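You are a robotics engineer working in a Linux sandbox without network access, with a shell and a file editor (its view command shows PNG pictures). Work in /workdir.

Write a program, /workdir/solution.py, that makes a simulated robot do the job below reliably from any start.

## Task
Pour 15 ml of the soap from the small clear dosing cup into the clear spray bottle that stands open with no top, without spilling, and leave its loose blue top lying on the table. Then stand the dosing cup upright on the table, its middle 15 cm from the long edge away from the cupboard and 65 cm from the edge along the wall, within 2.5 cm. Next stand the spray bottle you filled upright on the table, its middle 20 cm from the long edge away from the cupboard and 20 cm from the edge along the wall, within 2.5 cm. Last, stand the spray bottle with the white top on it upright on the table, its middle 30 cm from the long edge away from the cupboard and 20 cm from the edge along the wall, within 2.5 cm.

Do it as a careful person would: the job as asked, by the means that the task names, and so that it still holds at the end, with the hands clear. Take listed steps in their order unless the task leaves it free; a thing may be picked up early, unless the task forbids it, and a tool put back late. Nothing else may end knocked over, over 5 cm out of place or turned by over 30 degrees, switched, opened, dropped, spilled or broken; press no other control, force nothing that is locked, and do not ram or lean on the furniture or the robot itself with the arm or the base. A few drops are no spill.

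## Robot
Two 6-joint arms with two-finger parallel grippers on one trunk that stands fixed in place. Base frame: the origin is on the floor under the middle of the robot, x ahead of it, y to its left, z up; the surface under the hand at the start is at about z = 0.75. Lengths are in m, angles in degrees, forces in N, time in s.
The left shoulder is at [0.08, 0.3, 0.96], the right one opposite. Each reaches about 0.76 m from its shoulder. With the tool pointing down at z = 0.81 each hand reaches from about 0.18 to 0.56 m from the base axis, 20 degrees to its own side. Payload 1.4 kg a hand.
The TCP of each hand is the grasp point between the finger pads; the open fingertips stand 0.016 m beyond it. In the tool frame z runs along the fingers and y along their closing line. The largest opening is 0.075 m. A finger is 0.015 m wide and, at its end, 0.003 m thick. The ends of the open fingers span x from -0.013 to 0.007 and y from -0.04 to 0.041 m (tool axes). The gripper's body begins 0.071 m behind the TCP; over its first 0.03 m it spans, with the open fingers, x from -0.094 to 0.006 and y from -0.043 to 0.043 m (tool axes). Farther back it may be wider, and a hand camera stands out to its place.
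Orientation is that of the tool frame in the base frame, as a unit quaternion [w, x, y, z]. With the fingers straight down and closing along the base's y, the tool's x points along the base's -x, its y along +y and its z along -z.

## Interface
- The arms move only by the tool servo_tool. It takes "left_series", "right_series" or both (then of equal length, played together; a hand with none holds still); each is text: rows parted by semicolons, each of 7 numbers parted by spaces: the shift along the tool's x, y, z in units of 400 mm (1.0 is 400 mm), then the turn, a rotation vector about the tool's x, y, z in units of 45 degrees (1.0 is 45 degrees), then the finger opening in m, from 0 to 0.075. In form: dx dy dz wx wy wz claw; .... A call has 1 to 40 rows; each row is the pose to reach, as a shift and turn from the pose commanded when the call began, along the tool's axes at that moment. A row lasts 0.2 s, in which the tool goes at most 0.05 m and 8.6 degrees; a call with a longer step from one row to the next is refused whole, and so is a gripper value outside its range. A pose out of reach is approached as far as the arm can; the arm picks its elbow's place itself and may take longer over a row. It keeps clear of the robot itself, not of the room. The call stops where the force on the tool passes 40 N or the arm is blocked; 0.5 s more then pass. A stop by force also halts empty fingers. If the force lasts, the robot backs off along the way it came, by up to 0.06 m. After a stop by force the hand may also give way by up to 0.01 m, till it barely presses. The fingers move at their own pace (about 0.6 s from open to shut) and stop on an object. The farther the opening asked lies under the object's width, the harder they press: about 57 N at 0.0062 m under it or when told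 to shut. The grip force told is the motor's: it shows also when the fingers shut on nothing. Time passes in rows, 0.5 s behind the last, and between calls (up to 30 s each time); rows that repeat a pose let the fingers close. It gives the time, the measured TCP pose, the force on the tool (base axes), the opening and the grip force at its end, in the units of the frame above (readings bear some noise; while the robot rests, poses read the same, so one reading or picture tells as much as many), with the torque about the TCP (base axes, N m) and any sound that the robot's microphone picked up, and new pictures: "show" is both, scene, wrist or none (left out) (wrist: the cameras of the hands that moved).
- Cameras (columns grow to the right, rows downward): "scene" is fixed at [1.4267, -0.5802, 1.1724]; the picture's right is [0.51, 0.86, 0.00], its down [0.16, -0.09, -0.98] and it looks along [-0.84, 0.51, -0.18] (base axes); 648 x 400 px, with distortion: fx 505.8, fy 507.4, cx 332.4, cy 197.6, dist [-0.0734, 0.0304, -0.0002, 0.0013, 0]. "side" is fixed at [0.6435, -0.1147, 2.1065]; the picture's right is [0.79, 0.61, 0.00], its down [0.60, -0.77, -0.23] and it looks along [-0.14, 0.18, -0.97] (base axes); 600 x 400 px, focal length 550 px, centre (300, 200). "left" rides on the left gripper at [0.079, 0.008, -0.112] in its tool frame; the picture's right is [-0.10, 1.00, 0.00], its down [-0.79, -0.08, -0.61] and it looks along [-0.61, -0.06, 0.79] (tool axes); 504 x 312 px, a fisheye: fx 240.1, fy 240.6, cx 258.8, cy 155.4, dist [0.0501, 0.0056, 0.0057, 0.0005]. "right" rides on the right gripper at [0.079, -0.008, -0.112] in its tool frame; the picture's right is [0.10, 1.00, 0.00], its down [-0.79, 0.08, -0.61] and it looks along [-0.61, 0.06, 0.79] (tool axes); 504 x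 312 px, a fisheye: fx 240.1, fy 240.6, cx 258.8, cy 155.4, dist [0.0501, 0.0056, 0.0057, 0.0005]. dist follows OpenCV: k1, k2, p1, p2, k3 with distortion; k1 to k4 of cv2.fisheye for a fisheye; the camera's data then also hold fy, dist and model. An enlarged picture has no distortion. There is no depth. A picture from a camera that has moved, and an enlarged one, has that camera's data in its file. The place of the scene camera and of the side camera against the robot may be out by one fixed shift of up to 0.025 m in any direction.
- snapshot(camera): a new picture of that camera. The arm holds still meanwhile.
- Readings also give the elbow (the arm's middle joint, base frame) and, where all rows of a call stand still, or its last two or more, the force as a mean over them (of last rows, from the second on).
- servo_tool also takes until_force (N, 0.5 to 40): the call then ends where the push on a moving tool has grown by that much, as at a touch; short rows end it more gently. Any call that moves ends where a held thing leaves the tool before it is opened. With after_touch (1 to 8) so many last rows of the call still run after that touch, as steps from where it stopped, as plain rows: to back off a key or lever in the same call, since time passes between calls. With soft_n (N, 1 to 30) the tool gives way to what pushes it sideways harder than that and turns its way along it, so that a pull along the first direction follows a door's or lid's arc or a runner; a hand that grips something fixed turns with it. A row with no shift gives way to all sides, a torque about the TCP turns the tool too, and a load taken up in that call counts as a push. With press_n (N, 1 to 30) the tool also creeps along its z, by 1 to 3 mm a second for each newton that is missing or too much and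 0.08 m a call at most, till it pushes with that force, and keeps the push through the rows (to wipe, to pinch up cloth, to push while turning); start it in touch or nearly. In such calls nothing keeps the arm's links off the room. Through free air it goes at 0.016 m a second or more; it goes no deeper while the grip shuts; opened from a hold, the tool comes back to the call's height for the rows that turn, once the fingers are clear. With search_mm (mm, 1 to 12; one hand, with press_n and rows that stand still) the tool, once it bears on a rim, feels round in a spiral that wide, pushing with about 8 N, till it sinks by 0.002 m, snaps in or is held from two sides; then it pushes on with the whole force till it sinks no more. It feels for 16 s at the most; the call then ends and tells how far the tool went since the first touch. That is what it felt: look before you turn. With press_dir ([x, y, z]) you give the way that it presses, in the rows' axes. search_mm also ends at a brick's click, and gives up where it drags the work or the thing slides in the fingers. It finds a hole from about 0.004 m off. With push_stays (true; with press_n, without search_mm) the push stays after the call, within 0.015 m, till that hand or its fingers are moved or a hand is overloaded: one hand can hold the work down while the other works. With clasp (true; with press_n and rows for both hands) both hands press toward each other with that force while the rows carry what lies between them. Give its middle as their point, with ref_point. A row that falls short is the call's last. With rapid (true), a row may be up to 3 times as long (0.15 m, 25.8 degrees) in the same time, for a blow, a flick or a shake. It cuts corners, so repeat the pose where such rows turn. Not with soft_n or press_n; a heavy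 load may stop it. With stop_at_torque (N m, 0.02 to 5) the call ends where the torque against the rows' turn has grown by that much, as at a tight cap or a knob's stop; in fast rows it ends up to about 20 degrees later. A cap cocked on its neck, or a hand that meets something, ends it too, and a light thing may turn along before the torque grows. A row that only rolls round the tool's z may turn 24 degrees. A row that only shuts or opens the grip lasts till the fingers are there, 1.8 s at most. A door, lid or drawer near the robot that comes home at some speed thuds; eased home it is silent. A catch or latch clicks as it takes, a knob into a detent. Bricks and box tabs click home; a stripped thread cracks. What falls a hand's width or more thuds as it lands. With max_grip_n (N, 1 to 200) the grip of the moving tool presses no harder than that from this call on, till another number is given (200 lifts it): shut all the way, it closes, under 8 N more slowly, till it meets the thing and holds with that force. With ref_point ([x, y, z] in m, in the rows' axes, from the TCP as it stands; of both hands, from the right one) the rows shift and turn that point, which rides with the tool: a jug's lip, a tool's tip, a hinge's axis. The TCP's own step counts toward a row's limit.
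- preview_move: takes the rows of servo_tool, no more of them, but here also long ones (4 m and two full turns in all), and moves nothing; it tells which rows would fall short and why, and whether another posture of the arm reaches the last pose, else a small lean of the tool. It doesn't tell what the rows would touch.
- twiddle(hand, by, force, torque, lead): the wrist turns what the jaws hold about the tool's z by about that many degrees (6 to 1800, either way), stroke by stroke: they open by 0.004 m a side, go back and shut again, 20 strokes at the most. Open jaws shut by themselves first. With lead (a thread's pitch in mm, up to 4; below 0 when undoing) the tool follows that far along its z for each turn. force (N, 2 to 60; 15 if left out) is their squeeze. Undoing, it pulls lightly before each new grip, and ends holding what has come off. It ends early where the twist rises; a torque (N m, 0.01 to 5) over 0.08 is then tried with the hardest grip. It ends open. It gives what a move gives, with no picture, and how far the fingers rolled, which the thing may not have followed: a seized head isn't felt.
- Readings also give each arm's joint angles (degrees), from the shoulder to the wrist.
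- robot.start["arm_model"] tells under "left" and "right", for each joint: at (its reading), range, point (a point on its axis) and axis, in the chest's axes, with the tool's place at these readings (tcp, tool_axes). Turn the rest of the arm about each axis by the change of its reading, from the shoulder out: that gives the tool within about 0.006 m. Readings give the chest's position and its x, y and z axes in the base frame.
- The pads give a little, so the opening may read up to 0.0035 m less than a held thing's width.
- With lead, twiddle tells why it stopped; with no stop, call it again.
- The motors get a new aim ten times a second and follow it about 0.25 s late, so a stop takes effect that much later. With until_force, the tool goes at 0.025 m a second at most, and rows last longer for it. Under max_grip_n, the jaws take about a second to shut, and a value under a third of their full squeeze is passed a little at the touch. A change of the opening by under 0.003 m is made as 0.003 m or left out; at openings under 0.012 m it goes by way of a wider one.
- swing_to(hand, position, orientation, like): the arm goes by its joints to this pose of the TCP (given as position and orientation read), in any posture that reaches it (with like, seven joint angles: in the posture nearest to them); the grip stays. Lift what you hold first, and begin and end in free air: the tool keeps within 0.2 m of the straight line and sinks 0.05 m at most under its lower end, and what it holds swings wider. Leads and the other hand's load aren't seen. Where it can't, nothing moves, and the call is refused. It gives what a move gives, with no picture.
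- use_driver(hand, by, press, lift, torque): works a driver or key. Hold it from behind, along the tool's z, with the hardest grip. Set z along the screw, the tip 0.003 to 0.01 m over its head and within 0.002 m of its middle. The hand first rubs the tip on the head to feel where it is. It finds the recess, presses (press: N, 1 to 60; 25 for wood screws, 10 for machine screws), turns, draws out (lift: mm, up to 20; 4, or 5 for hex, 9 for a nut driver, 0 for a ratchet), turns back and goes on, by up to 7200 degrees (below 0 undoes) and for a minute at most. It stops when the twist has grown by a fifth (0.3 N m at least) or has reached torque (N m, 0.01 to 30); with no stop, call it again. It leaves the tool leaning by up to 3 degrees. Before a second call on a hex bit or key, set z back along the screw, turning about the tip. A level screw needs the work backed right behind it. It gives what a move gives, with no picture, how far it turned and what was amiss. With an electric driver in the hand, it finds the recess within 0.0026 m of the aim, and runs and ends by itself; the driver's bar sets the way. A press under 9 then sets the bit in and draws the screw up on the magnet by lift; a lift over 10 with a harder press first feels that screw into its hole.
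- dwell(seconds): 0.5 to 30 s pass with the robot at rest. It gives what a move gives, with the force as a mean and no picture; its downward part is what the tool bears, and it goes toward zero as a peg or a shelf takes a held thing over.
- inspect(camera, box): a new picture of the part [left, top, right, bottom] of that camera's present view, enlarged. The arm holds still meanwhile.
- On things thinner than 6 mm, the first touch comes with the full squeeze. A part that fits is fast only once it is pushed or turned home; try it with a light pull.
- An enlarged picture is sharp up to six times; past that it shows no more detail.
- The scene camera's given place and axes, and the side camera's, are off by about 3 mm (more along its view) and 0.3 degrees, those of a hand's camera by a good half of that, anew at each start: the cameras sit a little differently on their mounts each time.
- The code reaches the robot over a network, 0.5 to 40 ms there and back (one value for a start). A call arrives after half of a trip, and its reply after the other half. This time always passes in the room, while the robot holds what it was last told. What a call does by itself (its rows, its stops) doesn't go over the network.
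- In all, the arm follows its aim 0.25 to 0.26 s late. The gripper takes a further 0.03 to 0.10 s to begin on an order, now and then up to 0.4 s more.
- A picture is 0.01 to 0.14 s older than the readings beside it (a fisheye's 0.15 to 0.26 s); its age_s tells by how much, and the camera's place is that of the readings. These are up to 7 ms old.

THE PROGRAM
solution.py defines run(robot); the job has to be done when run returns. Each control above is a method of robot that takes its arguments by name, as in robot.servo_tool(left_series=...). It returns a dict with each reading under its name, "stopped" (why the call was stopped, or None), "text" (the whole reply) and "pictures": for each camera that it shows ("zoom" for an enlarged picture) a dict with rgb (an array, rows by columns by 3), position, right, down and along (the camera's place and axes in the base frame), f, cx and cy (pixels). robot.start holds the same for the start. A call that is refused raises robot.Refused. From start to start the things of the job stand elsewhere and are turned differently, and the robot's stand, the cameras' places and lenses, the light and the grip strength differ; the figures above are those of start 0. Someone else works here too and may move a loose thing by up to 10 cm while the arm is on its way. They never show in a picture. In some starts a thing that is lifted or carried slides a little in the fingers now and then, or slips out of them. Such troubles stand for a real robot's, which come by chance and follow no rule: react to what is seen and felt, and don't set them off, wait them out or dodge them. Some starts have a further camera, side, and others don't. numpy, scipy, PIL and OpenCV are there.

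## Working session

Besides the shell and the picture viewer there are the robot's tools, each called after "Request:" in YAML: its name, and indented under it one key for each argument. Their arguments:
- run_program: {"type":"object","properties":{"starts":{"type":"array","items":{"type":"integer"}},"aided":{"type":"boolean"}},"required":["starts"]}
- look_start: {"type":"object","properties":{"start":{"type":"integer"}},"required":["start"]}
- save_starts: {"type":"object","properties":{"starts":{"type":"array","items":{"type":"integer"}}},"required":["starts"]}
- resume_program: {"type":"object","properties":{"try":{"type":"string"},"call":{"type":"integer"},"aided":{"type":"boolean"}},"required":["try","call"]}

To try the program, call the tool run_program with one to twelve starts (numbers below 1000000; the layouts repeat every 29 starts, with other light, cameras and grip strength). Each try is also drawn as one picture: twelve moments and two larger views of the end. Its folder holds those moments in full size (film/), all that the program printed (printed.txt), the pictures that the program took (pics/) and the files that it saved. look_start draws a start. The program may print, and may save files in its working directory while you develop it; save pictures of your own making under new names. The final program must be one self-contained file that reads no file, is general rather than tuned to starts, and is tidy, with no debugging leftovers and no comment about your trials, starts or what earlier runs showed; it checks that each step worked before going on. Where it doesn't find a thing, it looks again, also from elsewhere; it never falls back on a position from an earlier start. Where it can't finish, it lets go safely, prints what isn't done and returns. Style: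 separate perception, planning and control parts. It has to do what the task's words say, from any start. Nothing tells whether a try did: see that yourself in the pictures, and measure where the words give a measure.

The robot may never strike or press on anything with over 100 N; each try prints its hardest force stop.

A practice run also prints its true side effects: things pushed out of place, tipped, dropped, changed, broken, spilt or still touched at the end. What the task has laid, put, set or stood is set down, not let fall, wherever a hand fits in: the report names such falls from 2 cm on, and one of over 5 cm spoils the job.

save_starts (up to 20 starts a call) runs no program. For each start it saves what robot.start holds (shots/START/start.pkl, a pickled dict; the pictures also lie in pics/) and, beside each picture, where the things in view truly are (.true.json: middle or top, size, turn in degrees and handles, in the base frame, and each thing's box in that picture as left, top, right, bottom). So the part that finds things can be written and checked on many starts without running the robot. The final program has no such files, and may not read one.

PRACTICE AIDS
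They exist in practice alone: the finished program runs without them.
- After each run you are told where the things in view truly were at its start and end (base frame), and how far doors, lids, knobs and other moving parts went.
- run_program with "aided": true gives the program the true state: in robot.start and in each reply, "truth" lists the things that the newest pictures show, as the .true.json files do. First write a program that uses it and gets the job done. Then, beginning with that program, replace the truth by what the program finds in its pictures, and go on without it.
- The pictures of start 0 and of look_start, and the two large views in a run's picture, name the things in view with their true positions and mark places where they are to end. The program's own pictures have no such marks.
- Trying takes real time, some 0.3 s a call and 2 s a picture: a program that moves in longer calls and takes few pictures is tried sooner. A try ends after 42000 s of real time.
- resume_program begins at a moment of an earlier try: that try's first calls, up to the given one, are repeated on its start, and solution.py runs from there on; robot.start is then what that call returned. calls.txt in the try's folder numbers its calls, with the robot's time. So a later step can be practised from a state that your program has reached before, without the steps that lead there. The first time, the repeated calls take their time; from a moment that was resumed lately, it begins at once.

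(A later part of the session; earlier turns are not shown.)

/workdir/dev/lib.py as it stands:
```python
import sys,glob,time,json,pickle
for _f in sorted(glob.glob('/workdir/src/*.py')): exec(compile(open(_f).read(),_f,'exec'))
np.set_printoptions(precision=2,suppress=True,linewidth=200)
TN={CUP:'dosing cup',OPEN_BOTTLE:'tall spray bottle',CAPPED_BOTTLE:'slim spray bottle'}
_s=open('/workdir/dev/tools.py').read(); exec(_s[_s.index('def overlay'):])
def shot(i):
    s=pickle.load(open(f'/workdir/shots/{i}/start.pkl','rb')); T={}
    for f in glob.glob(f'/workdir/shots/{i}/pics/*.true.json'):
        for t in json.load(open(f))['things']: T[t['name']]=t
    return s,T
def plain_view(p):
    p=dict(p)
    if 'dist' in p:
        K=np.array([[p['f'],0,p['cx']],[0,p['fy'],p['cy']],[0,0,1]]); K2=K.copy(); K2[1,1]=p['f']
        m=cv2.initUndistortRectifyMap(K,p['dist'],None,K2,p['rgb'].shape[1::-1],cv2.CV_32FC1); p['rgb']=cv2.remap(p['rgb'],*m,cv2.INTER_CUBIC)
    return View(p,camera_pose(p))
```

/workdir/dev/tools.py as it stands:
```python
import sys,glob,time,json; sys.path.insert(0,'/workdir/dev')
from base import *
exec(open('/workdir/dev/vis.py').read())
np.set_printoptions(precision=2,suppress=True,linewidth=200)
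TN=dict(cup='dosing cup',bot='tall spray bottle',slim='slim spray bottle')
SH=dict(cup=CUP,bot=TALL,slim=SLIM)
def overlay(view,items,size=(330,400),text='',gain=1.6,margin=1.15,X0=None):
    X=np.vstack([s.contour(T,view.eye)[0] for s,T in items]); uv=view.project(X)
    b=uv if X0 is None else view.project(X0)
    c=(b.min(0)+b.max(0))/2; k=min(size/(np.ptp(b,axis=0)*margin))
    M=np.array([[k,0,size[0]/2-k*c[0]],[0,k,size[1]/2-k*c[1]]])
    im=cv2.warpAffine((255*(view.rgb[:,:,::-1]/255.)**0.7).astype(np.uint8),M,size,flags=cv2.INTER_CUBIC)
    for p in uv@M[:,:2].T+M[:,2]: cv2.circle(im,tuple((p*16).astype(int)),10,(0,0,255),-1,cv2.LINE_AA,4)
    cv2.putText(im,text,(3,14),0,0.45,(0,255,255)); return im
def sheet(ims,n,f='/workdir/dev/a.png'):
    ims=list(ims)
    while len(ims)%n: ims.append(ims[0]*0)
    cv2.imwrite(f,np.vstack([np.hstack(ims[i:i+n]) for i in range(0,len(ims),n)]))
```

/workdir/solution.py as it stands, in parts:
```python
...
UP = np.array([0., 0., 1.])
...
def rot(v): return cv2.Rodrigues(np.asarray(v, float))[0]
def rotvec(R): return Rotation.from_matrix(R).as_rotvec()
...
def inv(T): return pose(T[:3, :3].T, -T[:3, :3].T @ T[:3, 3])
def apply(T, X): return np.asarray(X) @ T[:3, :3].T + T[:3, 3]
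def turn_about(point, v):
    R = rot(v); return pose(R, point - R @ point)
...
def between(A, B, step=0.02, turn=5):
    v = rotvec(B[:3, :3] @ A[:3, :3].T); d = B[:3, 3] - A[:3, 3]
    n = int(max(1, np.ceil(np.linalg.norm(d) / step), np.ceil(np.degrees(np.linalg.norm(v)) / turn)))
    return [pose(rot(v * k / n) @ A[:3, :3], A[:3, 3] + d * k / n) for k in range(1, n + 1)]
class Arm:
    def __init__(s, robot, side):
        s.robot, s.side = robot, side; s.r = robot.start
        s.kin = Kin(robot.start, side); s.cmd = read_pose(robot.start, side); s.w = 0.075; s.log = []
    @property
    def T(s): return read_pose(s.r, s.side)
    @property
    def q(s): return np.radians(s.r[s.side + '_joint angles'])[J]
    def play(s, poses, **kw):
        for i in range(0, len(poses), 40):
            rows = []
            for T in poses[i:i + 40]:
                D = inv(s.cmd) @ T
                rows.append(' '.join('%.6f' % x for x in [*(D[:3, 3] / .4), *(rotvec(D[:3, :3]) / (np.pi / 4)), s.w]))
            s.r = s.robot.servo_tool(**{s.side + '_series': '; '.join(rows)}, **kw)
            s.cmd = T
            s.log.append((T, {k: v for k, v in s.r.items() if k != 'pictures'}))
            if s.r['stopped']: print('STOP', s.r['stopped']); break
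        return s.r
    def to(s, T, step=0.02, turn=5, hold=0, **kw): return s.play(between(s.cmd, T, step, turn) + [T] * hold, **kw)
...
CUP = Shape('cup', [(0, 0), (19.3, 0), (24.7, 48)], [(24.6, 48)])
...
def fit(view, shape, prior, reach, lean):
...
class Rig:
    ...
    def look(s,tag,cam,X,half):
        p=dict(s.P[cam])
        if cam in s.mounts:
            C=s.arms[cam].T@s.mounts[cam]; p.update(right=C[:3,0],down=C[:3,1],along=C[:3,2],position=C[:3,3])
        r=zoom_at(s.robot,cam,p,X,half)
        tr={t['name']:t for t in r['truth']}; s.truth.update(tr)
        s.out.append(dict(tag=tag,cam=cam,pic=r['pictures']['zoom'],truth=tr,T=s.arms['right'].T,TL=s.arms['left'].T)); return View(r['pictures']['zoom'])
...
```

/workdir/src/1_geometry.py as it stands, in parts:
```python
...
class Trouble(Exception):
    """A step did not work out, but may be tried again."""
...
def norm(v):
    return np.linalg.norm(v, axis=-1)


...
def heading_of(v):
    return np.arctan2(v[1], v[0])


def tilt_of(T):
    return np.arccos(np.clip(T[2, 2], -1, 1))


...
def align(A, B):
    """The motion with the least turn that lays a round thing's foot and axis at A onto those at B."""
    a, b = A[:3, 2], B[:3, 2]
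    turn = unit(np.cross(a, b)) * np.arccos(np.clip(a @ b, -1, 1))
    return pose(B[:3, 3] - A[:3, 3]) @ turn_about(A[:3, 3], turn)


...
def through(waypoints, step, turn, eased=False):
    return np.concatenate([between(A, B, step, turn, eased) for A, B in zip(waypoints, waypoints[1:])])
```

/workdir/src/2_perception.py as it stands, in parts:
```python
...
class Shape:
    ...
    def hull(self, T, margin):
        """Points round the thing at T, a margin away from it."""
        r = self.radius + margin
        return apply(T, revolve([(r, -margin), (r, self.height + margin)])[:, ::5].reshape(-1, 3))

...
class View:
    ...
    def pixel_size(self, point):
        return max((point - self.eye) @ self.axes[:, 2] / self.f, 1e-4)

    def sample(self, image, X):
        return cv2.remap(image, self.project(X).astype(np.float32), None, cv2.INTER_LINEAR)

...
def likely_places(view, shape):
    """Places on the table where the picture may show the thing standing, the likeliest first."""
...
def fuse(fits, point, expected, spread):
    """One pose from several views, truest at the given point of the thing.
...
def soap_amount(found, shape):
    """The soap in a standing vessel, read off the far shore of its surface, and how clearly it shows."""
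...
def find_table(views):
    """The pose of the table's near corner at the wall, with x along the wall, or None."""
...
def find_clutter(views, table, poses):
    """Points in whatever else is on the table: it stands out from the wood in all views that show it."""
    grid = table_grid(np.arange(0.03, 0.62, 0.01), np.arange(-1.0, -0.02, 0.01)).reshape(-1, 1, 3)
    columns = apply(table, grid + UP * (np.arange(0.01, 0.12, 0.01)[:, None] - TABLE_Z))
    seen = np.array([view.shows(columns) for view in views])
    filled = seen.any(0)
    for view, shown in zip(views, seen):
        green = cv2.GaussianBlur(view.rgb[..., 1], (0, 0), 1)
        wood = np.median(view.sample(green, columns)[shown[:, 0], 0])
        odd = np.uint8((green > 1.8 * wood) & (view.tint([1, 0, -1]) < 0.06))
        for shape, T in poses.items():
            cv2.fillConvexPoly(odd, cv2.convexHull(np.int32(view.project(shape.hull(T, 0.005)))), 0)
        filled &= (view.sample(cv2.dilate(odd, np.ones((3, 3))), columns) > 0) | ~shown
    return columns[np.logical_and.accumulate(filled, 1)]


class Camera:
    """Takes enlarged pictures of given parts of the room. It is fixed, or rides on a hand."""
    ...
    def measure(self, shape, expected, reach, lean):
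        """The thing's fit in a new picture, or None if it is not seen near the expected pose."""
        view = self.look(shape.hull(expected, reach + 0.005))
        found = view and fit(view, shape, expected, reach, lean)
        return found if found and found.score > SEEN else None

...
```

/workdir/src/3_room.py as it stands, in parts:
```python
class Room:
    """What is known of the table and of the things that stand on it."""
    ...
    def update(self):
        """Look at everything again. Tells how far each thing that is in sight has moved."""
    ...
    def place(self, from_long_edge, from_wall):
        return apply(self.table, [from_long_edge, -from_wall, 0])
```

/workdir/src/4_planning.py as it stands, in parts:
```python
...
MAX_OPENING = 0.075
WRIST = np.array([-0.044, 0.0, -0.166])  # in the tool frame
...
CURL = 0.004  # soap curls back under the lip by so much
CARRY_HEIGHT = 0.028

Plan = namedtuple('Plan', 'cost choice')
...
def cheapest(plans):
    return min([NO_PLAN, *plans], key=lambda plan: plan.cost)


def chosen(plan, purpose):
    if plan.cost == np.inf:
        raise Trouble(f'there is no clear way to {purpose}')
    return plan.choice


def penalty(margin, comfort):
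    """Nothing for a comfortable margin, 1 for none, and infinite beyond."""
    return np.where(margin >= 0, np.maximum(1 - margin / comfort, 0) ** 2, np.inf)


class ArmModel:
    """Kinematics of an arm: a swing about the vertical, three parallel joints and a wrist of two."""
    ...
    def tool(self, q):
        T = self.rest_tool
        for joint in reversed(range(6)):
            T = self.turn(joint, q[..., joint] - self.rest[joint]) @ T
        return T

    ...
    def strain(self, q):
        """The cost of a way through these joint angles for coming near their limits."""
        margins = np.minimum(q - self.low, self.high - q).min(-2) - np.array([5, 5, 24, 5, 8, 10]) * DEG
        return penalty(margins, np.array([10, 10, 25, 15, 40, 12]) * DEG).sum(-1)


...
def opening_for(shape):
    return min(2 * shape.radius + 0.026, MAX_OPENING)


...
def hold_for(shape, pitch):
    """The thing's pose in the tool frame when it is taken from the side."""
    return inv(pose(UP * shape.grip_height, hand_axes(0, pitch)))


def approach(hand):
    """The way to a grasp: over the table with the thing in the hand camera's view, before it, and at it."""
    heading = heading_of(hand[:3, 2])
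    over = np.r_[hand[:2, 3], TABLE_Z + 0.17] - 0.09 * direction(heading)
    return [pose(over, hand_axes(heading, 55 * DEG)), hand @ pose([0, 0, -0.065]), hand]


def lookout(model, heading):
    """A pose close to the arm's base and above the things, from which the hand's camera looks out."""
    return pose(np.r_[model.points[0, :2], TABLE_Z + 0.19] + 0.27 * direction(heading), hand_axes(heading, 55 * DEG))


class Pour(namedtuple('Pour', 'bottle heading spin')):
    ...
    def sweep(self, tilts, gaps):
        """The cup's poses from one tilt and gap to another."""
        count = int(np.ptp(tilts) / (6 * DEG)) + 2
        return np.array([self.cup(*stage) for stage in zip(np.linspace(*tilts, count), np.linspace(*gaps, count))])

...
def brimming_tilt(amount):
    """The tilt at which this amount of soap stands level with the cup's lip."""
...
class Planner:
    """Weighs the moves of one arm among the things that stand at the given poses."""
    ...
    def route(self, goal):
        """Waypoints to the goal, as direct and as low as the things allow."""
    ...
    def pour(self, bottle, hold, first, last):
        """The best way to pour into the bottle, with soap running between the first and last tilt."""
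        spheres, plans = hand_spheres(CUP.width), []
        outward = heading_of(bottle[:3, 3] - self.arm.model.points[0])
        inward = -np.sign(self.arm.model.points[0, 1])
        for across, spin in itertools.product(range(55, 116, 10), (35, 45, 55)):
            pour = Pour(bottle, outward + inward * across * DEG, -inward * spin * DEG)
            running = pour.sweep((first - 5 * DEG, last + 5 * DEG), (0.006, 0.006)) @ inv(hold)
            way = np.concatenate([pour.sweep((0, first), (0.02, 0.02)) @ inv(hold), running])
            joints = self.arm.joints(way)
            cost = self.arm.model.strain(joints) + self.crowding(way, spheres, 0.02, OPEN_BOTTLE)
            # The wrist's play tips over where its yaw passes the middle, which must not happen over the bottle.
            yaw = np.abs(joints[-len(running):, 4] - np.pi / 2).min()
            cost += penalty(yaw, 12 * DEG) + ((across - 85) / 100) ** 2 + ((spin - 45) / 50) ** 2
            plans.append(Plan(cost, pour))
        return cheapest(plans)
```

```bash
cd /workdir && python3 - <<'E'
s=open('src/4_planning.py').read()
s=s.replace('''        """The cost of a way through these joint angles for coming near their limits."""
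        margins = np.minimum(q - self.low, self.high - q).min(-2) - np.array([5, 5, 24, 5, 8, 10]) * DEG
        return penalty(margins, np.array([10, 10, 25, 15, 40, 12]) * DEG).sum(-1)
''','''        """The cost of a way through these joint angles for coming near their limits or a straight elbow."""
        margins = np.minimum((q - self.low) / DEG - [5, 5, 24, 5, 8, 10], (self.high - q) / DEG - [5, 5, 8, 5, 8, 10])
        return penalty(margins.min(-2), np.array([10, 10, 25, 15, 40, 12])).sum(-1)
''')
s=s.replace("CARRY_HEIGHT = 0.028\n","CLING = 7 * DEG  # soap starts to run so much beyond the tilt at which it reaches the lip\n")
s=s.replace("running = pour.sweep((first - 5 * DEG, last + 5 * DEG)","running = pour.sweep((first, last + CLING + 5 * DEG)")
s=s.replace("with soap running between the first and last tilt.","given the brimming tilts before and after.")
open('src/4_planning.py','w').write(s)
E
cat > src/5_control.py <<'E'
# ---------------------------------------------------------------------------------------------------
# Control
# ---------------------------------------------------------------------------------------------------

class Arm:
    """One arm, moved and read in the room frame."""

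    def __init__(self, robot, side):
        self.robot, self.side = robot, side
        self.model = ArmModel(robot.start, side)
        self.note(robot.start)
        self.command, self.opening = self.reading, MAX_OPENING
        self.friction, self.sag = np.array([0.17, 0.72, 0.28, 0.55, 0.25, 0.33]) * DEG, np.zeros(6)
        self.shift = self.twist = np.eye(4)
        self.load = self.hold = None
        self.camera = Camera(robot, side, lambda: self.pose)

    def note(self, reply):
        R = Rotation.from_quat(np.roll(reply[f'{self.side}_orientation'], -1)).as_matrix()
        self.reading, self.width = pose(reply[f'{self.side}_position'], R), reply[f'{self.side}_gripper_width']

    @property
    def pose(self):
        return self.shift @ self.reading @ self.twist

    def joints(self, T):
        return self.model.joints(inv(self.shift) @ T @ inv(self.twist))

    def correct(self, motion):
        """Take in that the hand is off by this motion, as a shift of the arm and a twist of its wrist."""
        seen = motion @ self.pose
        self.twist = turn_about(WRIST, rotvec(self.reading[:3, :3].T @ seen[:3, :3]))
        self.shift = pose(apply(seen, WRIST) - apply(self.reading, WRIST))

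    def play(self, commands, **options):
        commands = through([self.command, *commands], 0.045, 8 * DEG)
        for first in range(0, len(commands), 40):
            part = commands[first:first + 40]
            steps = inv(self.command) @ part
            rows = np.hstack([steps[:, :3, 3] / 0.4, rotvec(steps[:, :3, :3]) / (45 * DEG)])
            series = '; '.join(' '.join(f'{v:.6f}' for v in (*row, self.opening)) for row in rows)
            reply = self.robot.servo_tool(**{f'{self.side}_series': series}, **options)
            self.note(reply)
            self.command = self.reading if reply['stopped'] else part[-1]
            if reply['stopped']:
                raise Trouble(f"the {self.side} arm was stopped: {reply['stopped']}")

    def follow(self, way, free=True):
        """Go through the poses, leading each joint by what its friction holds it back.

        A move through free air also serves to learn that lead better.
        """
        goals = self.joints(way)
        if not np.isfinite(goals).all():
            raise Trouble(f'the {self.side} arm does not reach that far')
        mark, sense, aims = self.model.joints(self.reading), np.zeros(6), []
        for q in goals:
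            moving = np.abs(q - mark) > 0.1 * DEG
            sense, mark = np.where(moving, np.sign(q - mark), sense), np.where(moving, q, mark)
            aims.append(q + self.sag + sense * self.friction)
        self.play(self.model.tool(np.array(aims)))
        miss = np.nan_to_num(goals[-1] - self.model.joints(self.reading))
        if free and np.abs(miss).max() > 1.5 * DEG:
            self.command = self.model.tool(aims[-1] - miss)
        elif free:
            lesson = 0.2 * np.clip(miss, -0.35 * DEG, 0.35 * DEG)
            self.sag, self.friction = self.sag + lesson * np.abs(sense), self.friction + lesson * sense

    def move(self, *waypoints, step=0.025, within=0.01):
        """Go through the waypoints, and make sure of the last."""
        goal = waypoints[-1]
        for attempt in range(3):
            self.follow(through([self.pose, *waypoints], step, 6 * DEG, eased=True))
            miss, waypoints = norm(goal[:3, 3] - self.pose[:3, 3]), [goal]
            if miss < within:
                return
            if attempt and miss > within + 0.004:
                raise Trouble(f'the {self.side} arm is held back')

    def grip(self, opening):
        self.opening = opening
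        self.play([self.command] * 4, max_grip_n=GRIP_FORCE)


E
cat > src/6_job.py <<'E'
class Handler:
    """Takes up, carries and stands things, guided by the cameras."""

    def __init__(self, robot):
        self.room = Room(robot)
        self.arms = [Arm(robot, side) for side in ('right', 'left')]

    def planner(self, arm, supposed=()):
        return Planner(arm, self.room, {**self.room.poses, **dict(supposed)})

    def travel(self, arm, goal):
        arm.move(*chosen(self.planner(arm).route(goal), f'move the {arm.side} hand'))

    def park(self, arm):
        self.travel(arm, lookout(arm.model, 0))

    def survey(self):
        for arm in self.arms:
            home = lookout(arm.model, 0)
            arm.move(pose(UP * max(home[2, 3] - arm.pose[2, 3], 0)) @ arm.pose, home)
        self.room.survey()
        if self.room.table is None or len(self.room.poses) < 3:
            raise Trouble('not found')
        self.room.update()

    def sight(self, arm, shape, reach, lean):
        """Correct the hand's pose by how its camera sees a standing thing."""
        found = arm.camera.measure(shape, self.room.poses[shape], reach, lean)
        if not found:
            raise Trouble(f'the {shape.name} is not where it was')
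        arm.correct(align(found.pose, self.room.poses[shape]))

    def check_hold(self, arm):
        """See how the load sits in the fingers."""
        shape = arm.load
        found = arm.width > shape.width / 3 and arm.camera.measure(shape, arm.pose @ arm.hold, 0.015, 3 * DEG)
        if not found:
            arm.load = None
            raise Trouble(f'the {shape.name} is not in the {arm.side} hand')
        arm.hold = inv(arm.pose) @ found.pose

    def track(self, arm, reach):
        """Correct the hand's pose by how the fixed cameras see its load. Tells whether they do."""
        self.check_hold(arm)
        expected = arm.pose @ arm.hold
        seen = self.room.measure(arm.load, expected, reach, 3 * DEG)
        if seen is not None:
            arm.correct(align(expected, seen))
        return seen is not None

    def plan_grasp(self, shape, start, use):
        """The arm and grasp for a thing at the start; use tells what a hold will cost an arm later."""
        plans = []
        for arm, pitch in itertools.product(self.arms, range(25, 51, 5)):
            hold = hold_for(shape, pitch * DEG)
            cost, stand = self.planner(arm).stand(shape, start, hold)
            if cost < np.inf:
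                plans.append(Plan(cost + use(arm, hold) + ((pitch - 38) / 25) ** 2, (arm, stand @ inv(hold))))
        return cheapest(plans)

    def plan_carry(self, shape, start, end):
        return self.plan_grasp(shape, start, lambda arm, hold: self.planner(arm).stand(shape, end, hold).cost)

    def take(self, shape, arm, hand):
        over, near, _ = approach(hand)
        arm.opening = MAX_OPENING
        self.travel(arm, over)
        grasp = inv(self.room.poses[shape]) @ np.array([near, hand])
        if max(self.room.update().values(), default=0) > 0.008:
            raise Trouble('something was moved')
        near, hand = self.room.poses[shape] @ grasp
        self.sight(arm, shape, 0.055, 4 * DEG)
        arm.opening = opening_for(shape)
        arm.move(near, step=0.015)
        self.sight(arm, shape, 0.02, 3 * DEG)
        arm.move(near, hand, step=0.012, within=0.003)
        self.sight(arm, shape, 0.012, 2 * DEG)
        arm.move(hand, within=0.0015)
        arm.load, arm.hold = shape, inv(arm.pose) @ self.room.poses.pop(shape)
        arm.grip(0)
        self.check_hold(arm)
        arm.move(pose(UP * CARRY_HEIGHT) @ arm.pose, step=0.008)
        self.track(arm, 0.015)

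    def put(self, arm, place):
        shape = arm.load
        stand = chosen(self.planner(arm).stand(shape, place, arm.hold), f'stand the {shape.name}')

        def hand(height):
            return pose(UP * height) @ stand @ inv(arm.hold)

        self.travel(arm, hand(CARRY_HEIGHT))
        self.track(arm, 0.035)
        arm.move(hand(0.008), step=0.008, within=0.002)
        self.track(arm, 0.012)
        for _ in range(4):
            arm.follow(between(arm.pose, hand(-0.006), 0.004, 3 * DEG), free=False)
            seen = self.track(arm, 0.012)
            if not seen or (arm.pose @ arm.hold)[2, 3] < TABLE_Z + 0.003:
                break
        self.room.poses[shape] = pose(place)
        self.release(arm, opening_for(shape))

    def release(self, arm, opening):
        arm.grip(opening)
        arm.load = None
        over, near, _ = approach(arm.pose)
        arm.move(near, over, step=0.015)

    def carry(self, shape, place):
        arm, hand = chosen(self.plan_carry(shape, self.room.poses[shape][:3, 3], place), f'carry the {shape.name}')
        self.take(shape, arm, hand)
        self.put(arm, place)
        self.park(arm)
        self.room.update()


class Doser:
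    """Pours from the cup in an arm's hand, watching the lip and the level in the bottle."""

    def __init__(self, handler, arm):
        self.handler, self.room, self.arm = handler, handler.room, arm

    def watch(self, pour, reach):
        """The cup's pose as seen against the bottle, and the amount in the bottle."""
        expected, cups, amounts = self.arm.pose @ self.arm.hold, [], []
        both = np.vstack([CUP.hull(expected, reach), OPEN_BOTTLE.hull(pour.bottle, reach)])
        for camera in (*self.room.cameras, self.arm.camera):
            view, riding = camera.look(both), camera is self.arm.camera
            bottle = view and fit(view, OPEN_BOTTLE, pour.bottle, *((reach, 3 * DEG) if riding else (0.006, UPRIGHT)))
            if bottle and bottle.score > SEEN:
                amounts.append(soap_amount(bottle, OPEN_BOTTLE))
                cup = fit(view, CUP, expected, reach, 3 * DEG)
                if cup.score > SEEN:
                    cups.append(cup._replace(pose=align(bottle.pose, pour.bottle) @ cup.pose))
        seen = fuse(cups, pour.lip, expected, reach / 2)
        if seen is None:
            raise Trouble('the cup and the bottle are not seen together')
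        amount, clarity = max(amounts, key=lambda reading: reading[1])
        return seen, amount if clarity > 0.025 else 0

    def pour(self, fill):
        arm, first, last = self.arm, brimming_tilt(fill), brimming_tilt(fill - DOSE)
        arm.hold = arm.hold @ pose(0 * UP, rot(UP * heading_of(inv(arm.hold)[:3, 2])))
        pour = chosen(self.handler.planner(arm).pour(self.room.poses[OPEN_BOTTLE], arm.hold, first, last), 'pour')
        self.handler.travel(arm, pour.cup(0, 0.03) @ inv(arm.hold))
        tilt = first - 8 * DEG
        arm.follow(through([arm.pose, *pour.sweep((0, tilt), (0.03, 0.03)) @ inv(arm.hold)], 0.01, 3 * DEG))
        for reach, tilt, gap in ((0.04, first - 4 * DEG, 0.012), (0.012, first, 0.007)):
            seen, poured = self.watch(pour, reach)
            arm.correct(align(arm.pose @ arm.hold, seen))
            arm.move(pour.cup(tilt, gap) @ inv(arm.hold), step=0.006, within=0.001)
        for _ in range(25):
            seen, poured = self.watch(pour, 0.008)
            arm.correct(pose(apply(seen, pour.lip) - apply(arm.pose @ arm.hold, pour.lip)))
            if poured > DOSE - 0.4 or tilt > last + CLING + 8 * DEG:
                break
            tilt += np.clip(0.7 * (last - brimming_tilt(fill - poured)), 0.6 * DEG, 3.5 * DEG)
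            arm.follow(between(arm.pose, pour.cup(tilt, 0.006) @ inv(arm.hold), 0.002, 0.4 * DEG))
            arm.robot.dwell(seconds=2)
        back = pour.sweep((tilt, tilt - 15 * DEG), (0.006, 0.009)) @ inv(arm.hold)
        arm.follow(through([arm.pose, *back], 0.005, 2 * DEG))
        arm.robot.dwell(seconds=2)
        self.watch(pour, 0.008)
        back = np.concatenate([pour.sweep((tilt - 15 * DEG, 0), (0.03, 0.03))]) @ inv(arm.hold)
        arm.follow(through([arm.pose, *back], 0.01, 4 * DEG))
        return poured


def run(robot):
    handler = Handler(robot)
    room = handler.room
    handler.survey()
    goals = {shape: room.place(*where) for shape, where in GOALS.items()}
    found = room.cameras[0].measure(CUP, room.poses[CUP], 0.005, UPRIGHT)
    fill, _ = soap_amount(found, CUP)
    first, last = brimming_tilt(fill), brimming_tilt(fill - DOSE)

    def use(arm, hold):
        planner = handler.planner(arm)
        planner.things.pop(CUP)
        return planner.pour(room.poses[OPEN_BOTTLE], hold, first, last).cost + planner.stand(CUP, goals[CUP], hold).cost

    arm, hand = chosen(handler.plan_grasp(CUP, room.poses[CUP][:3, 3], use), 'pour')
    handler.take(CUP, arm, hand)
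    Doser(handler, arm).pour(fill)
    handler.put(arm, goals[CUP])
    handler.park(arm)
    room.update()
    for shape in (CUP, OPEN_BOTTLE):
        soap_amount(room.cameras[0].measure(shape, room.poses[shape], 0.005, UPRIGHT), shape)
    for shape in (OPEN_BOTTLE, CAPPED_BOTTLE):
        handler.carry(shape, goals[shape])
E
python3 - <<'E'
s=open('/workdir/src/5_control.py').read()
s=s.replace('class Arm:','''DOSE = 15.0
GOALS = {CUP: (0.15, 0.65), OPEN_BOTTLE: (0.20, 0.20), CAPPED_BOTTLE: (0.30, 0.20)}  # from long edge, from wall
GRIP_FORCE = 12
CARRY_HEIGHT = 0.028


class Arm:''')
open('/workdir/src/5_control.py','w').write(s)
E
cat > dev/trace.py <<'E'


# ======== development trace (not part of the final file) ========
import pickle as _pk, time as _tm, traceback as _tb
np.set_printoptions(precision=1, suppress=True, linewidth=200)
_TN = {CUP: 'dosing cup', OPEN_BOTTLE: 'tall spray bottle', CAPPED_BOTTLE: 'slim spray bottle'}
_SN = {CUP: 'cup', OPEN_BOTTLE: 'bot', CAPPED_BOTTLE: 'slim'}
_S = dict(n=0, t=0, truth={}, cam='', fits=[], views=[], calls=[]); _LOG = []
def _p(*a): _LOG.append('%6.1f ' % _S['t'] + ' '.join(str(x) for x in a))
class _Robot:
    def __init__(s, r):
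        s.r, s.start, s.Refused = r, dict(r.start), r.Refused
        if _NO_SIDE: s.start['pictures'] = {k: v for k, v in r.start['pictures'].items() if k != 'side'}
        _S['truth'].update({t['name']: t for t in r.start.get('truth', [])})
    def __getattr__(s, name):
        def call(**kw):
            r = getattr(s.r, name)(**kw)
            _S['t'] = r.get('time', _S['t']); _S['truth'].update({t['name']: t for t in r.get('truth') or []})
            if name == 'inspect': _S['n'] += 1; _S['cam'] = kw['camera']
            else: _S['calls'].append((name, kw, {k: v for k, v in r.items() if k != 'pictures'}))
            if r['stopped']: _p('STOPPED', r['stopped'])
            for k in r:
                if 'sound' in k or 'heard' in k: _p('SOUND', r[k])
            return r
        return call
def _wrap(owner, name, after=None, before=None):
    f = owner[name] if isinstance(owner, dict) else getattr(owner, name, None)
    if f is None: return
    def g(*a, **k):
        if before: before(*a, **k)
        r = f(*a, **k)
        if after: after(r, *a, **k)
        return r
    owner.__setitem__(name, g) if isinstance(owner, dict) else setattr(owner, name, g)
def _view(v, cam, *a): v.n, v.cam = _S['n'], cam.name; _S['views'].append((v.n, v.cam, v.eye.copy(), v.axes.copy()))
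def _fit(F, view, shape, expected, reach, lean, *a):
    if not hasattr(view, 'n'): return
    d = apply(F.pose, shape.middle) - apply(expected, shape.middle)
    _S['fits'].append((view.n, view.cam, _SN[shape], expected, reach, lean, F.pose, F.score, view.eye.copy(), view.axes.copy()))
    _p('   #%d %-5s %-4s %.2f' % (view.n, view.cam, _SN[shape], F.score), d * 1e3, rotvec(align(expected, F.pose)[:3, :3]) / DEG)
def _true(shape, T):
    t = _S['truth'].get(_TN[shape])
    if not t: return ''
    return 'vs truth %s tilt %.1f/%s' % ((apply(T, UP * t['size'][2] / 2) - t['centre']) * 1e3, tilt_of(T) / DEG, t['tilt'])
def _corr(_, arm, M):
    _p('  corr', arm.side, (arm.pose[:3, 3] - apply(inv(M), arm.pose[:3, 3])) * 1e3, 'shift', arm.shift[:3, 3] * 1e3, 'twist', rotvec(arm.twist[:3, :3]) / DEG,
       *(('foot %.1f' % (((arm.pose @ arm.hold)[2, 3] - TABLE_Z) * 1e3), _true(arm.load, arm.pose @ arm.hold)) if arm.load else ()))
def _follow(_, arm, way, free=True):
    r = _S['calls'][-1][2]
    _p('  move', arm.side, len(way), 'to', np.round(way[-1][:3, 3] * 1e3), 'miss', (arm.pose[:3, 3] - way[-1][:3, 3]) * 1e3, 'q', np.round(arm.joints(arm.pose) / DEG), 'F', np.round(r[arm.side + '_force']), 'w %.1f' % (arm.width * 1e3))
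_wrap(Camera, 'enlarge', _view); _wrap(globals(), 'fit', _fit); _wrap(Arm, 'correct', _corr); _wrap(Arm, 'follow', _follow)
_wrap(globals(), 'soap_amount', lambda r, F, sh, *a: _p('      soap', _SN[sh], F.view.cam, '%.2f ml %.3f' % r))
_wrap(globals(), 'find_table', lambda T, v: _p('table', None if T is None else (T[:3, 3] * 1e3, round(heading_of(T[:3, 0]) / DEG, 2))))
_wrap(globals(), 'chosen', before=lambda p, why: _p(' plan', why, '%.2f' % p.cost))
_wrap(Room, 'update', lambda m, room, *a: _p('update', *['%s %s %s' % (_SN[s], T[:2, 3] * 1e3, _true(s, T)) for s, T in room.poses.items()], 'clutter', len(room.clutter)))
_wrap(Doser, 'watch', lambda r, d, pour, *a: _p(' watch lip', rot(-UP * pour.heading) @ (apply(r[0], pour.lip) - apply(pour.bottle, UP * OPEN_BOTTLE.height)) * 1e3, 'tilt %.1f ml %.2f' % (tilt_of(r[0]) / DEG, r[1]), _true(CUP, r[0])))
for _n in ('take', 'put', 'release', 'park', 'survey', 'recover'):
    _wrap(Handler, _n, before=lambda *a, _n=_n, **k: _p(_n.upper(), *[_SN[x] for x in a if isinstance(x, Shape)]))
_wrap(Trouble, '__init__', before=lambda s, *a: _p('TROUBLE', *a))
_run = run
def run(robot):
    t0, c0 = _tm.time(), _tm.process_time()
    try: _run(_Robot(robot))
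    except Exception: _p(_tb.format_exc()); print(_tb.format_exc()[-600:])
    open('trace.txt', 'w').write('\n'.join(_LOG) + '\n'); _pk.dump(_S, open('trace.pkl', 'wb'))
    print('pictures', _S['n'], 'real %.0f cpu %.0f' % (_tm.time() - t0, _tm.process_time() - c0), [l for l in _LOG if 'TROUBLE' in l])
E
cat > dev/build.sh <<'E'
#!/bin/bash
# build.sh [final|noside]
cd /workdir; cat src/*.py > solution.py
[ "$1" = final ] && exit
echo "_NO_SIDE = $([ "$1" = noside ] && echo True || echo False)" >> solution.py; cat dev/trace.py >> solution.py
python3 -c "import solution" && rm -rf __pycache__
E
chmod +x dev/build.sh; dev/build.sh
cat > dev/t_survey.py <<'E'
from lib import *
ims=[]
for i in range(int(sys.argv[1]),int(sys.argv[2])):
    s,T=shot(i); line='%2d'%i; t0=time.time(); vs=[]; P={sh:pose([*T[TN[sh]]['centre'][:2],.75]) for sh in SHAPES}
    for cam in ('scene','side'):
        v=plain_view(s['pictures'][cam]); c=P[CUP][:3,3]; v.eye=v.eye+c-min(likely_places(v,CUP),key=lambda p:norm(p-c)); vs.append(v)
        tb=find_table([v]); tt=np.array(T['table top']['top'][:2])+[-0.47,0.625]
        e=[(apply(tb,[a,-b,0])[:2]-tt-[a,-b])*1e3 for a,b in((.15,.65),(.3,.2))] if tb is not None else np.full((2,2),999)
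        line+=' | %3.0f %3.0f %3.0f %3.0f'%(*e[0],*e[1])
    print(line,end='\n' if i%3==2 else '    ')
    for use in (vs,vs[:1]):
        C=find_clutter(use,pose([*tt,.75]),P); im=np.zeros((260,400,3),np.uint8)
        px=lambda p:(int((tt[1]-p[1])*400),int((tt[0]+.65-p[0])*400))
        for c in C[np.argsort(C[:,2])]: cv2.circle(im,px(c),2,(80+int((c[2]-.75)*1500),)*3,-1)
        for t in T.values():
            if 'centre' in t: cv2.circle(im,px(t['centre']),5,(0,0,255))
        cv2.rectangle(im,(0,0),(399,259),(0,255,0)); ims.append(im)
sheet(ims[:16],4); print(time.time()-t0)
E
cd dev; python3 t_survey.py 0 40
```

```text
 0 |  12 -12  18 -14 |   6  -1   4  -0     1 |   8  -7  14  -9 |   6  -2   4  -1     2 |   6  -8  15 -11 |   2   1   4   0
 3 |   3  -3   5  -3 |   7  -1   7  -1     4 |   9  -6   9  -6 |   7  -1   5  -0     5 |   7  -6   9  -7 |   4   3   6   2
 6 |  10  -7  14  -8 |   4   1   6   0     7 |   5   2   5   2 |   3   4   1   5     8 |   5   2   9   0 |   5  -1   9  -3
 9 |  -1   2   5   0 |   5  -4   5  -4    10 |   9  -2  13  -3 |   7   0   9  -1    11 |  10  -4  14  -5 |   4   1   6   0
12 |  -1   8  -1   8 |   5  -4   5  -4    13 |   4  -8   8 -10 |   5  -0   7  -1    14 |   4  -9  12 -11 |   4   0   6  -1
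15 |   4   6   6   5 |   4   3   6   2    16 |   3  -1   9  -3 |   3   2   3   2    17 |   8  -4   8  -4 |   4   0   6  -1
18 |   5  -4   5  -4 |   1   0   3  -1    19 |   6   2   6   2 |   3   2   3   2    20 |   5  -9   9 -10 |   3  -0   5  -1
21 |  12  -9  14  -9 |   6   0   8  -0    22 |   7 -11  11 -13 |   6   2   6   2    23 |   1   2   5   1 |   7   1   9   0
24 |   3  -7  11 -10 |   3  -3   5  -4    25 |  -1   2   5   0 |   5  -1   5  -1    26 |   3   2   3   2 |   4   4   2   5
27 |   8  -1   8  -1 |   4   0   6  -1    28 |   5  -4   9  -6 |   4   2   4   2    29 |   5   3   5   3 |   5   3   5   3
30 |   7  -6   9  -7 |   2   5   2   5    31 |   8  -8  10  -9 |   3   0   3   0    32 |   6  -8  14 -10 |  -5  11  -5  11
33 |   9  -3   9  -3 |   2   1   4   0    34 |   5 -10  11 -12 |   5   2   5   2    35 |   6   2   4   3 |   4   4   6   3
36 |   7  -3   9  -4 |   5  -1   5  -1    37 |  11 -10  15 -12 |   5  -1   9  -3    38 |  -7   7   1   4 |   5  -1   5  -1
39 |   1   6   3   5 |   5   2   5   2    2.6252894401550293
```

View /workdir/dev/a.png

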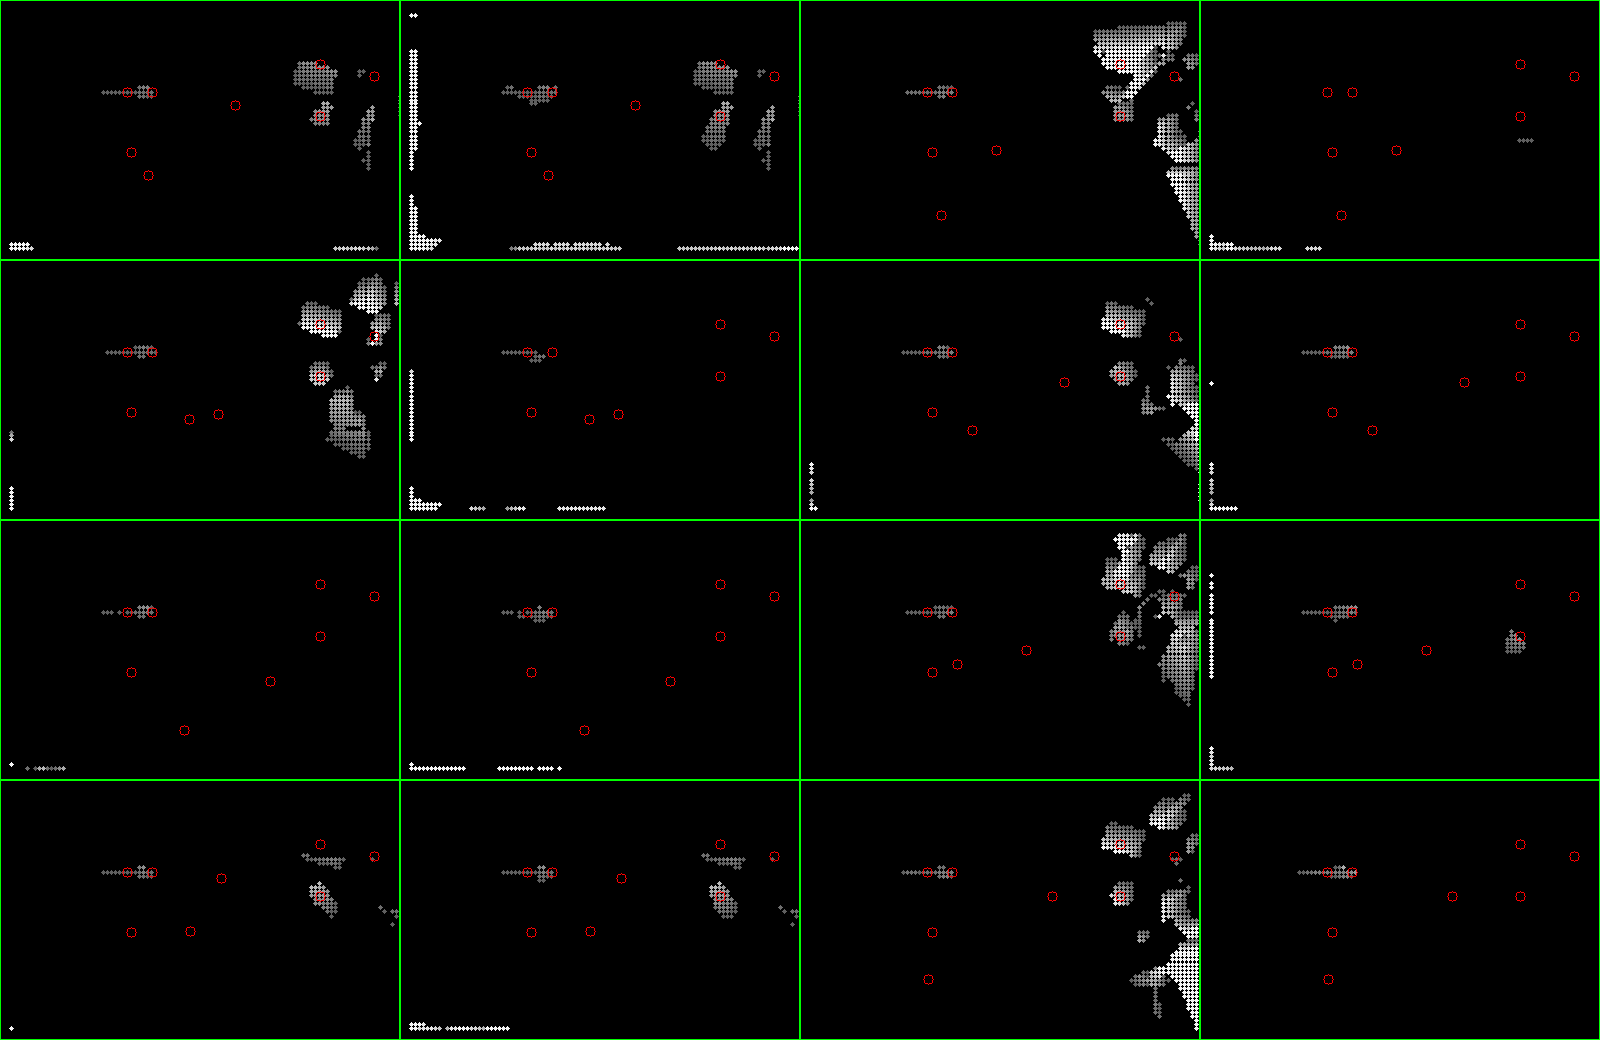

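```bash
cd /workdir && python3 - <<'E'
s=open('src/2_perception.py').read()
s=s.replace("np.arange(0.03, 0.62, 0.01), np.arange(-1.0, -0.02, 0.01)","np.arange(0.08, 0.62, 0.01), np.arange(-0.95, -0.06, 0.01)")
s=s.replace('''        wood = np.median(view.sample(green, columns)[shown[:, 0], 0])
''','''        wood = cv2.medianBlur(np.uint8(green), int(0.13 / view.pixel_size(columns.mean((0, 1)))) | 1)
''')
open('src/2_perception.py','w').write(s)
E
dev/build.sh
```

```text
(no output)
```

Request:
run_program:
  starts: [16]
  aided: true

```text
start 16: the program ran to its end; ended at 208 s after 207 calls; force stops 0; side effects: none; picture: runs/010_start16/film.png
truly, at the start (base frame, m): dosing cup middle [0.661, -0.155, 0.774], turned 55.0 degrees; tall spray bottle middle [0.448, -0.041, 0.803], turned 139.0 degrees; table top top [0.8, -0.175, 0.75], turned 0.0 degrees; slim spray bottle middle [0.6, 0.12, 0.795], turned 0.0 degrees; white spray button middle [0.6, 0.12, 0.859], slid to -0.0 (shut 0.0, open 0.005); spray hood middle [0.6, 0.12, 0.856], turned 0.0 degrees; spray top middle [0.6, 0.12, 0.803], turned 0.0 degrees; jar lid middle [0.69, -0.35, 0.779], turned 0.0 degrees; travel jar middle [0.69, -0.35, 0.766], turned 0.0 degrees; bottle cap middle [0.7, -0.48, 0.831], turned -85.0 degrees; medium travel bottle middle [0.7, -0.48, 0.793], turned -85.0 degrees; spray top middle [0.75, 0.132, 0.762], turned 0.0 degrees; blue spray button middle [0.75, 0.069, 0.762], slid to -0.0 (shut 0.0, open 0.005); bottle cap middle [0.79, -0.485, 0.831], turned -95.0 degrees; sponge middle [0.82, -0.35, 0.766]; medium travel bottle middle [0.79, -0.485, 0.793], turned -95.0 degrees
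truly, at the end (base frame, m): dosing cup middle [0.507, -0.203, 0.774], turned 48.0 degrees; tall spray bottle middle [0.539, 0.252, 0.803], turned 170.0 degrees; table top top [0.8, -0.175, 0.75], turned 0.0 degrees; slim spray bottle middle [0.641, 0.246, 0.795], turned -9.0 degrees; white spray button middle [0.641, 0.246, 0.859], slid to -0.0 (shut 0.0, open 0.005); spray hood middle [0.641, 0.246, 0.856], turned -9.0 degrees; spray top middle [0.641, 0.246, 0.803], turned -9.0 degrees; jar lid middle [0.69, -0.35, 0.779], turned 0.0 degrees; travel jar middle [0.69, -0.35, 0.766], turned 0.0 degrees; bottle cap middle [0.7, -0.48, 0.831], turned -85.0 degrees; medium travel bottle middle [0.7, -0.48, 0.793], turned -85.0 degrees
truly, parts that move: white spray button slides from 0 (shut) to 5 (open) mm: -0 at the start, -0 to -0 on the way, -0 at the end; blue spray button slides from 0 (shut) to 5 (open) mm: -0 at the start, -0 to -0 on the way, -0 at the end; pump swivel turns from 0 (shut) to 360 (open) degrees: 0 at the start, 0 to 0 on the way, 0 at the end; soap pump slides from 0 (shut) to 11 (open) mm: -0 at the start, -0 to -0 on the way, -0 at the end
pictures 139 real 927 cpu 45 []
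```

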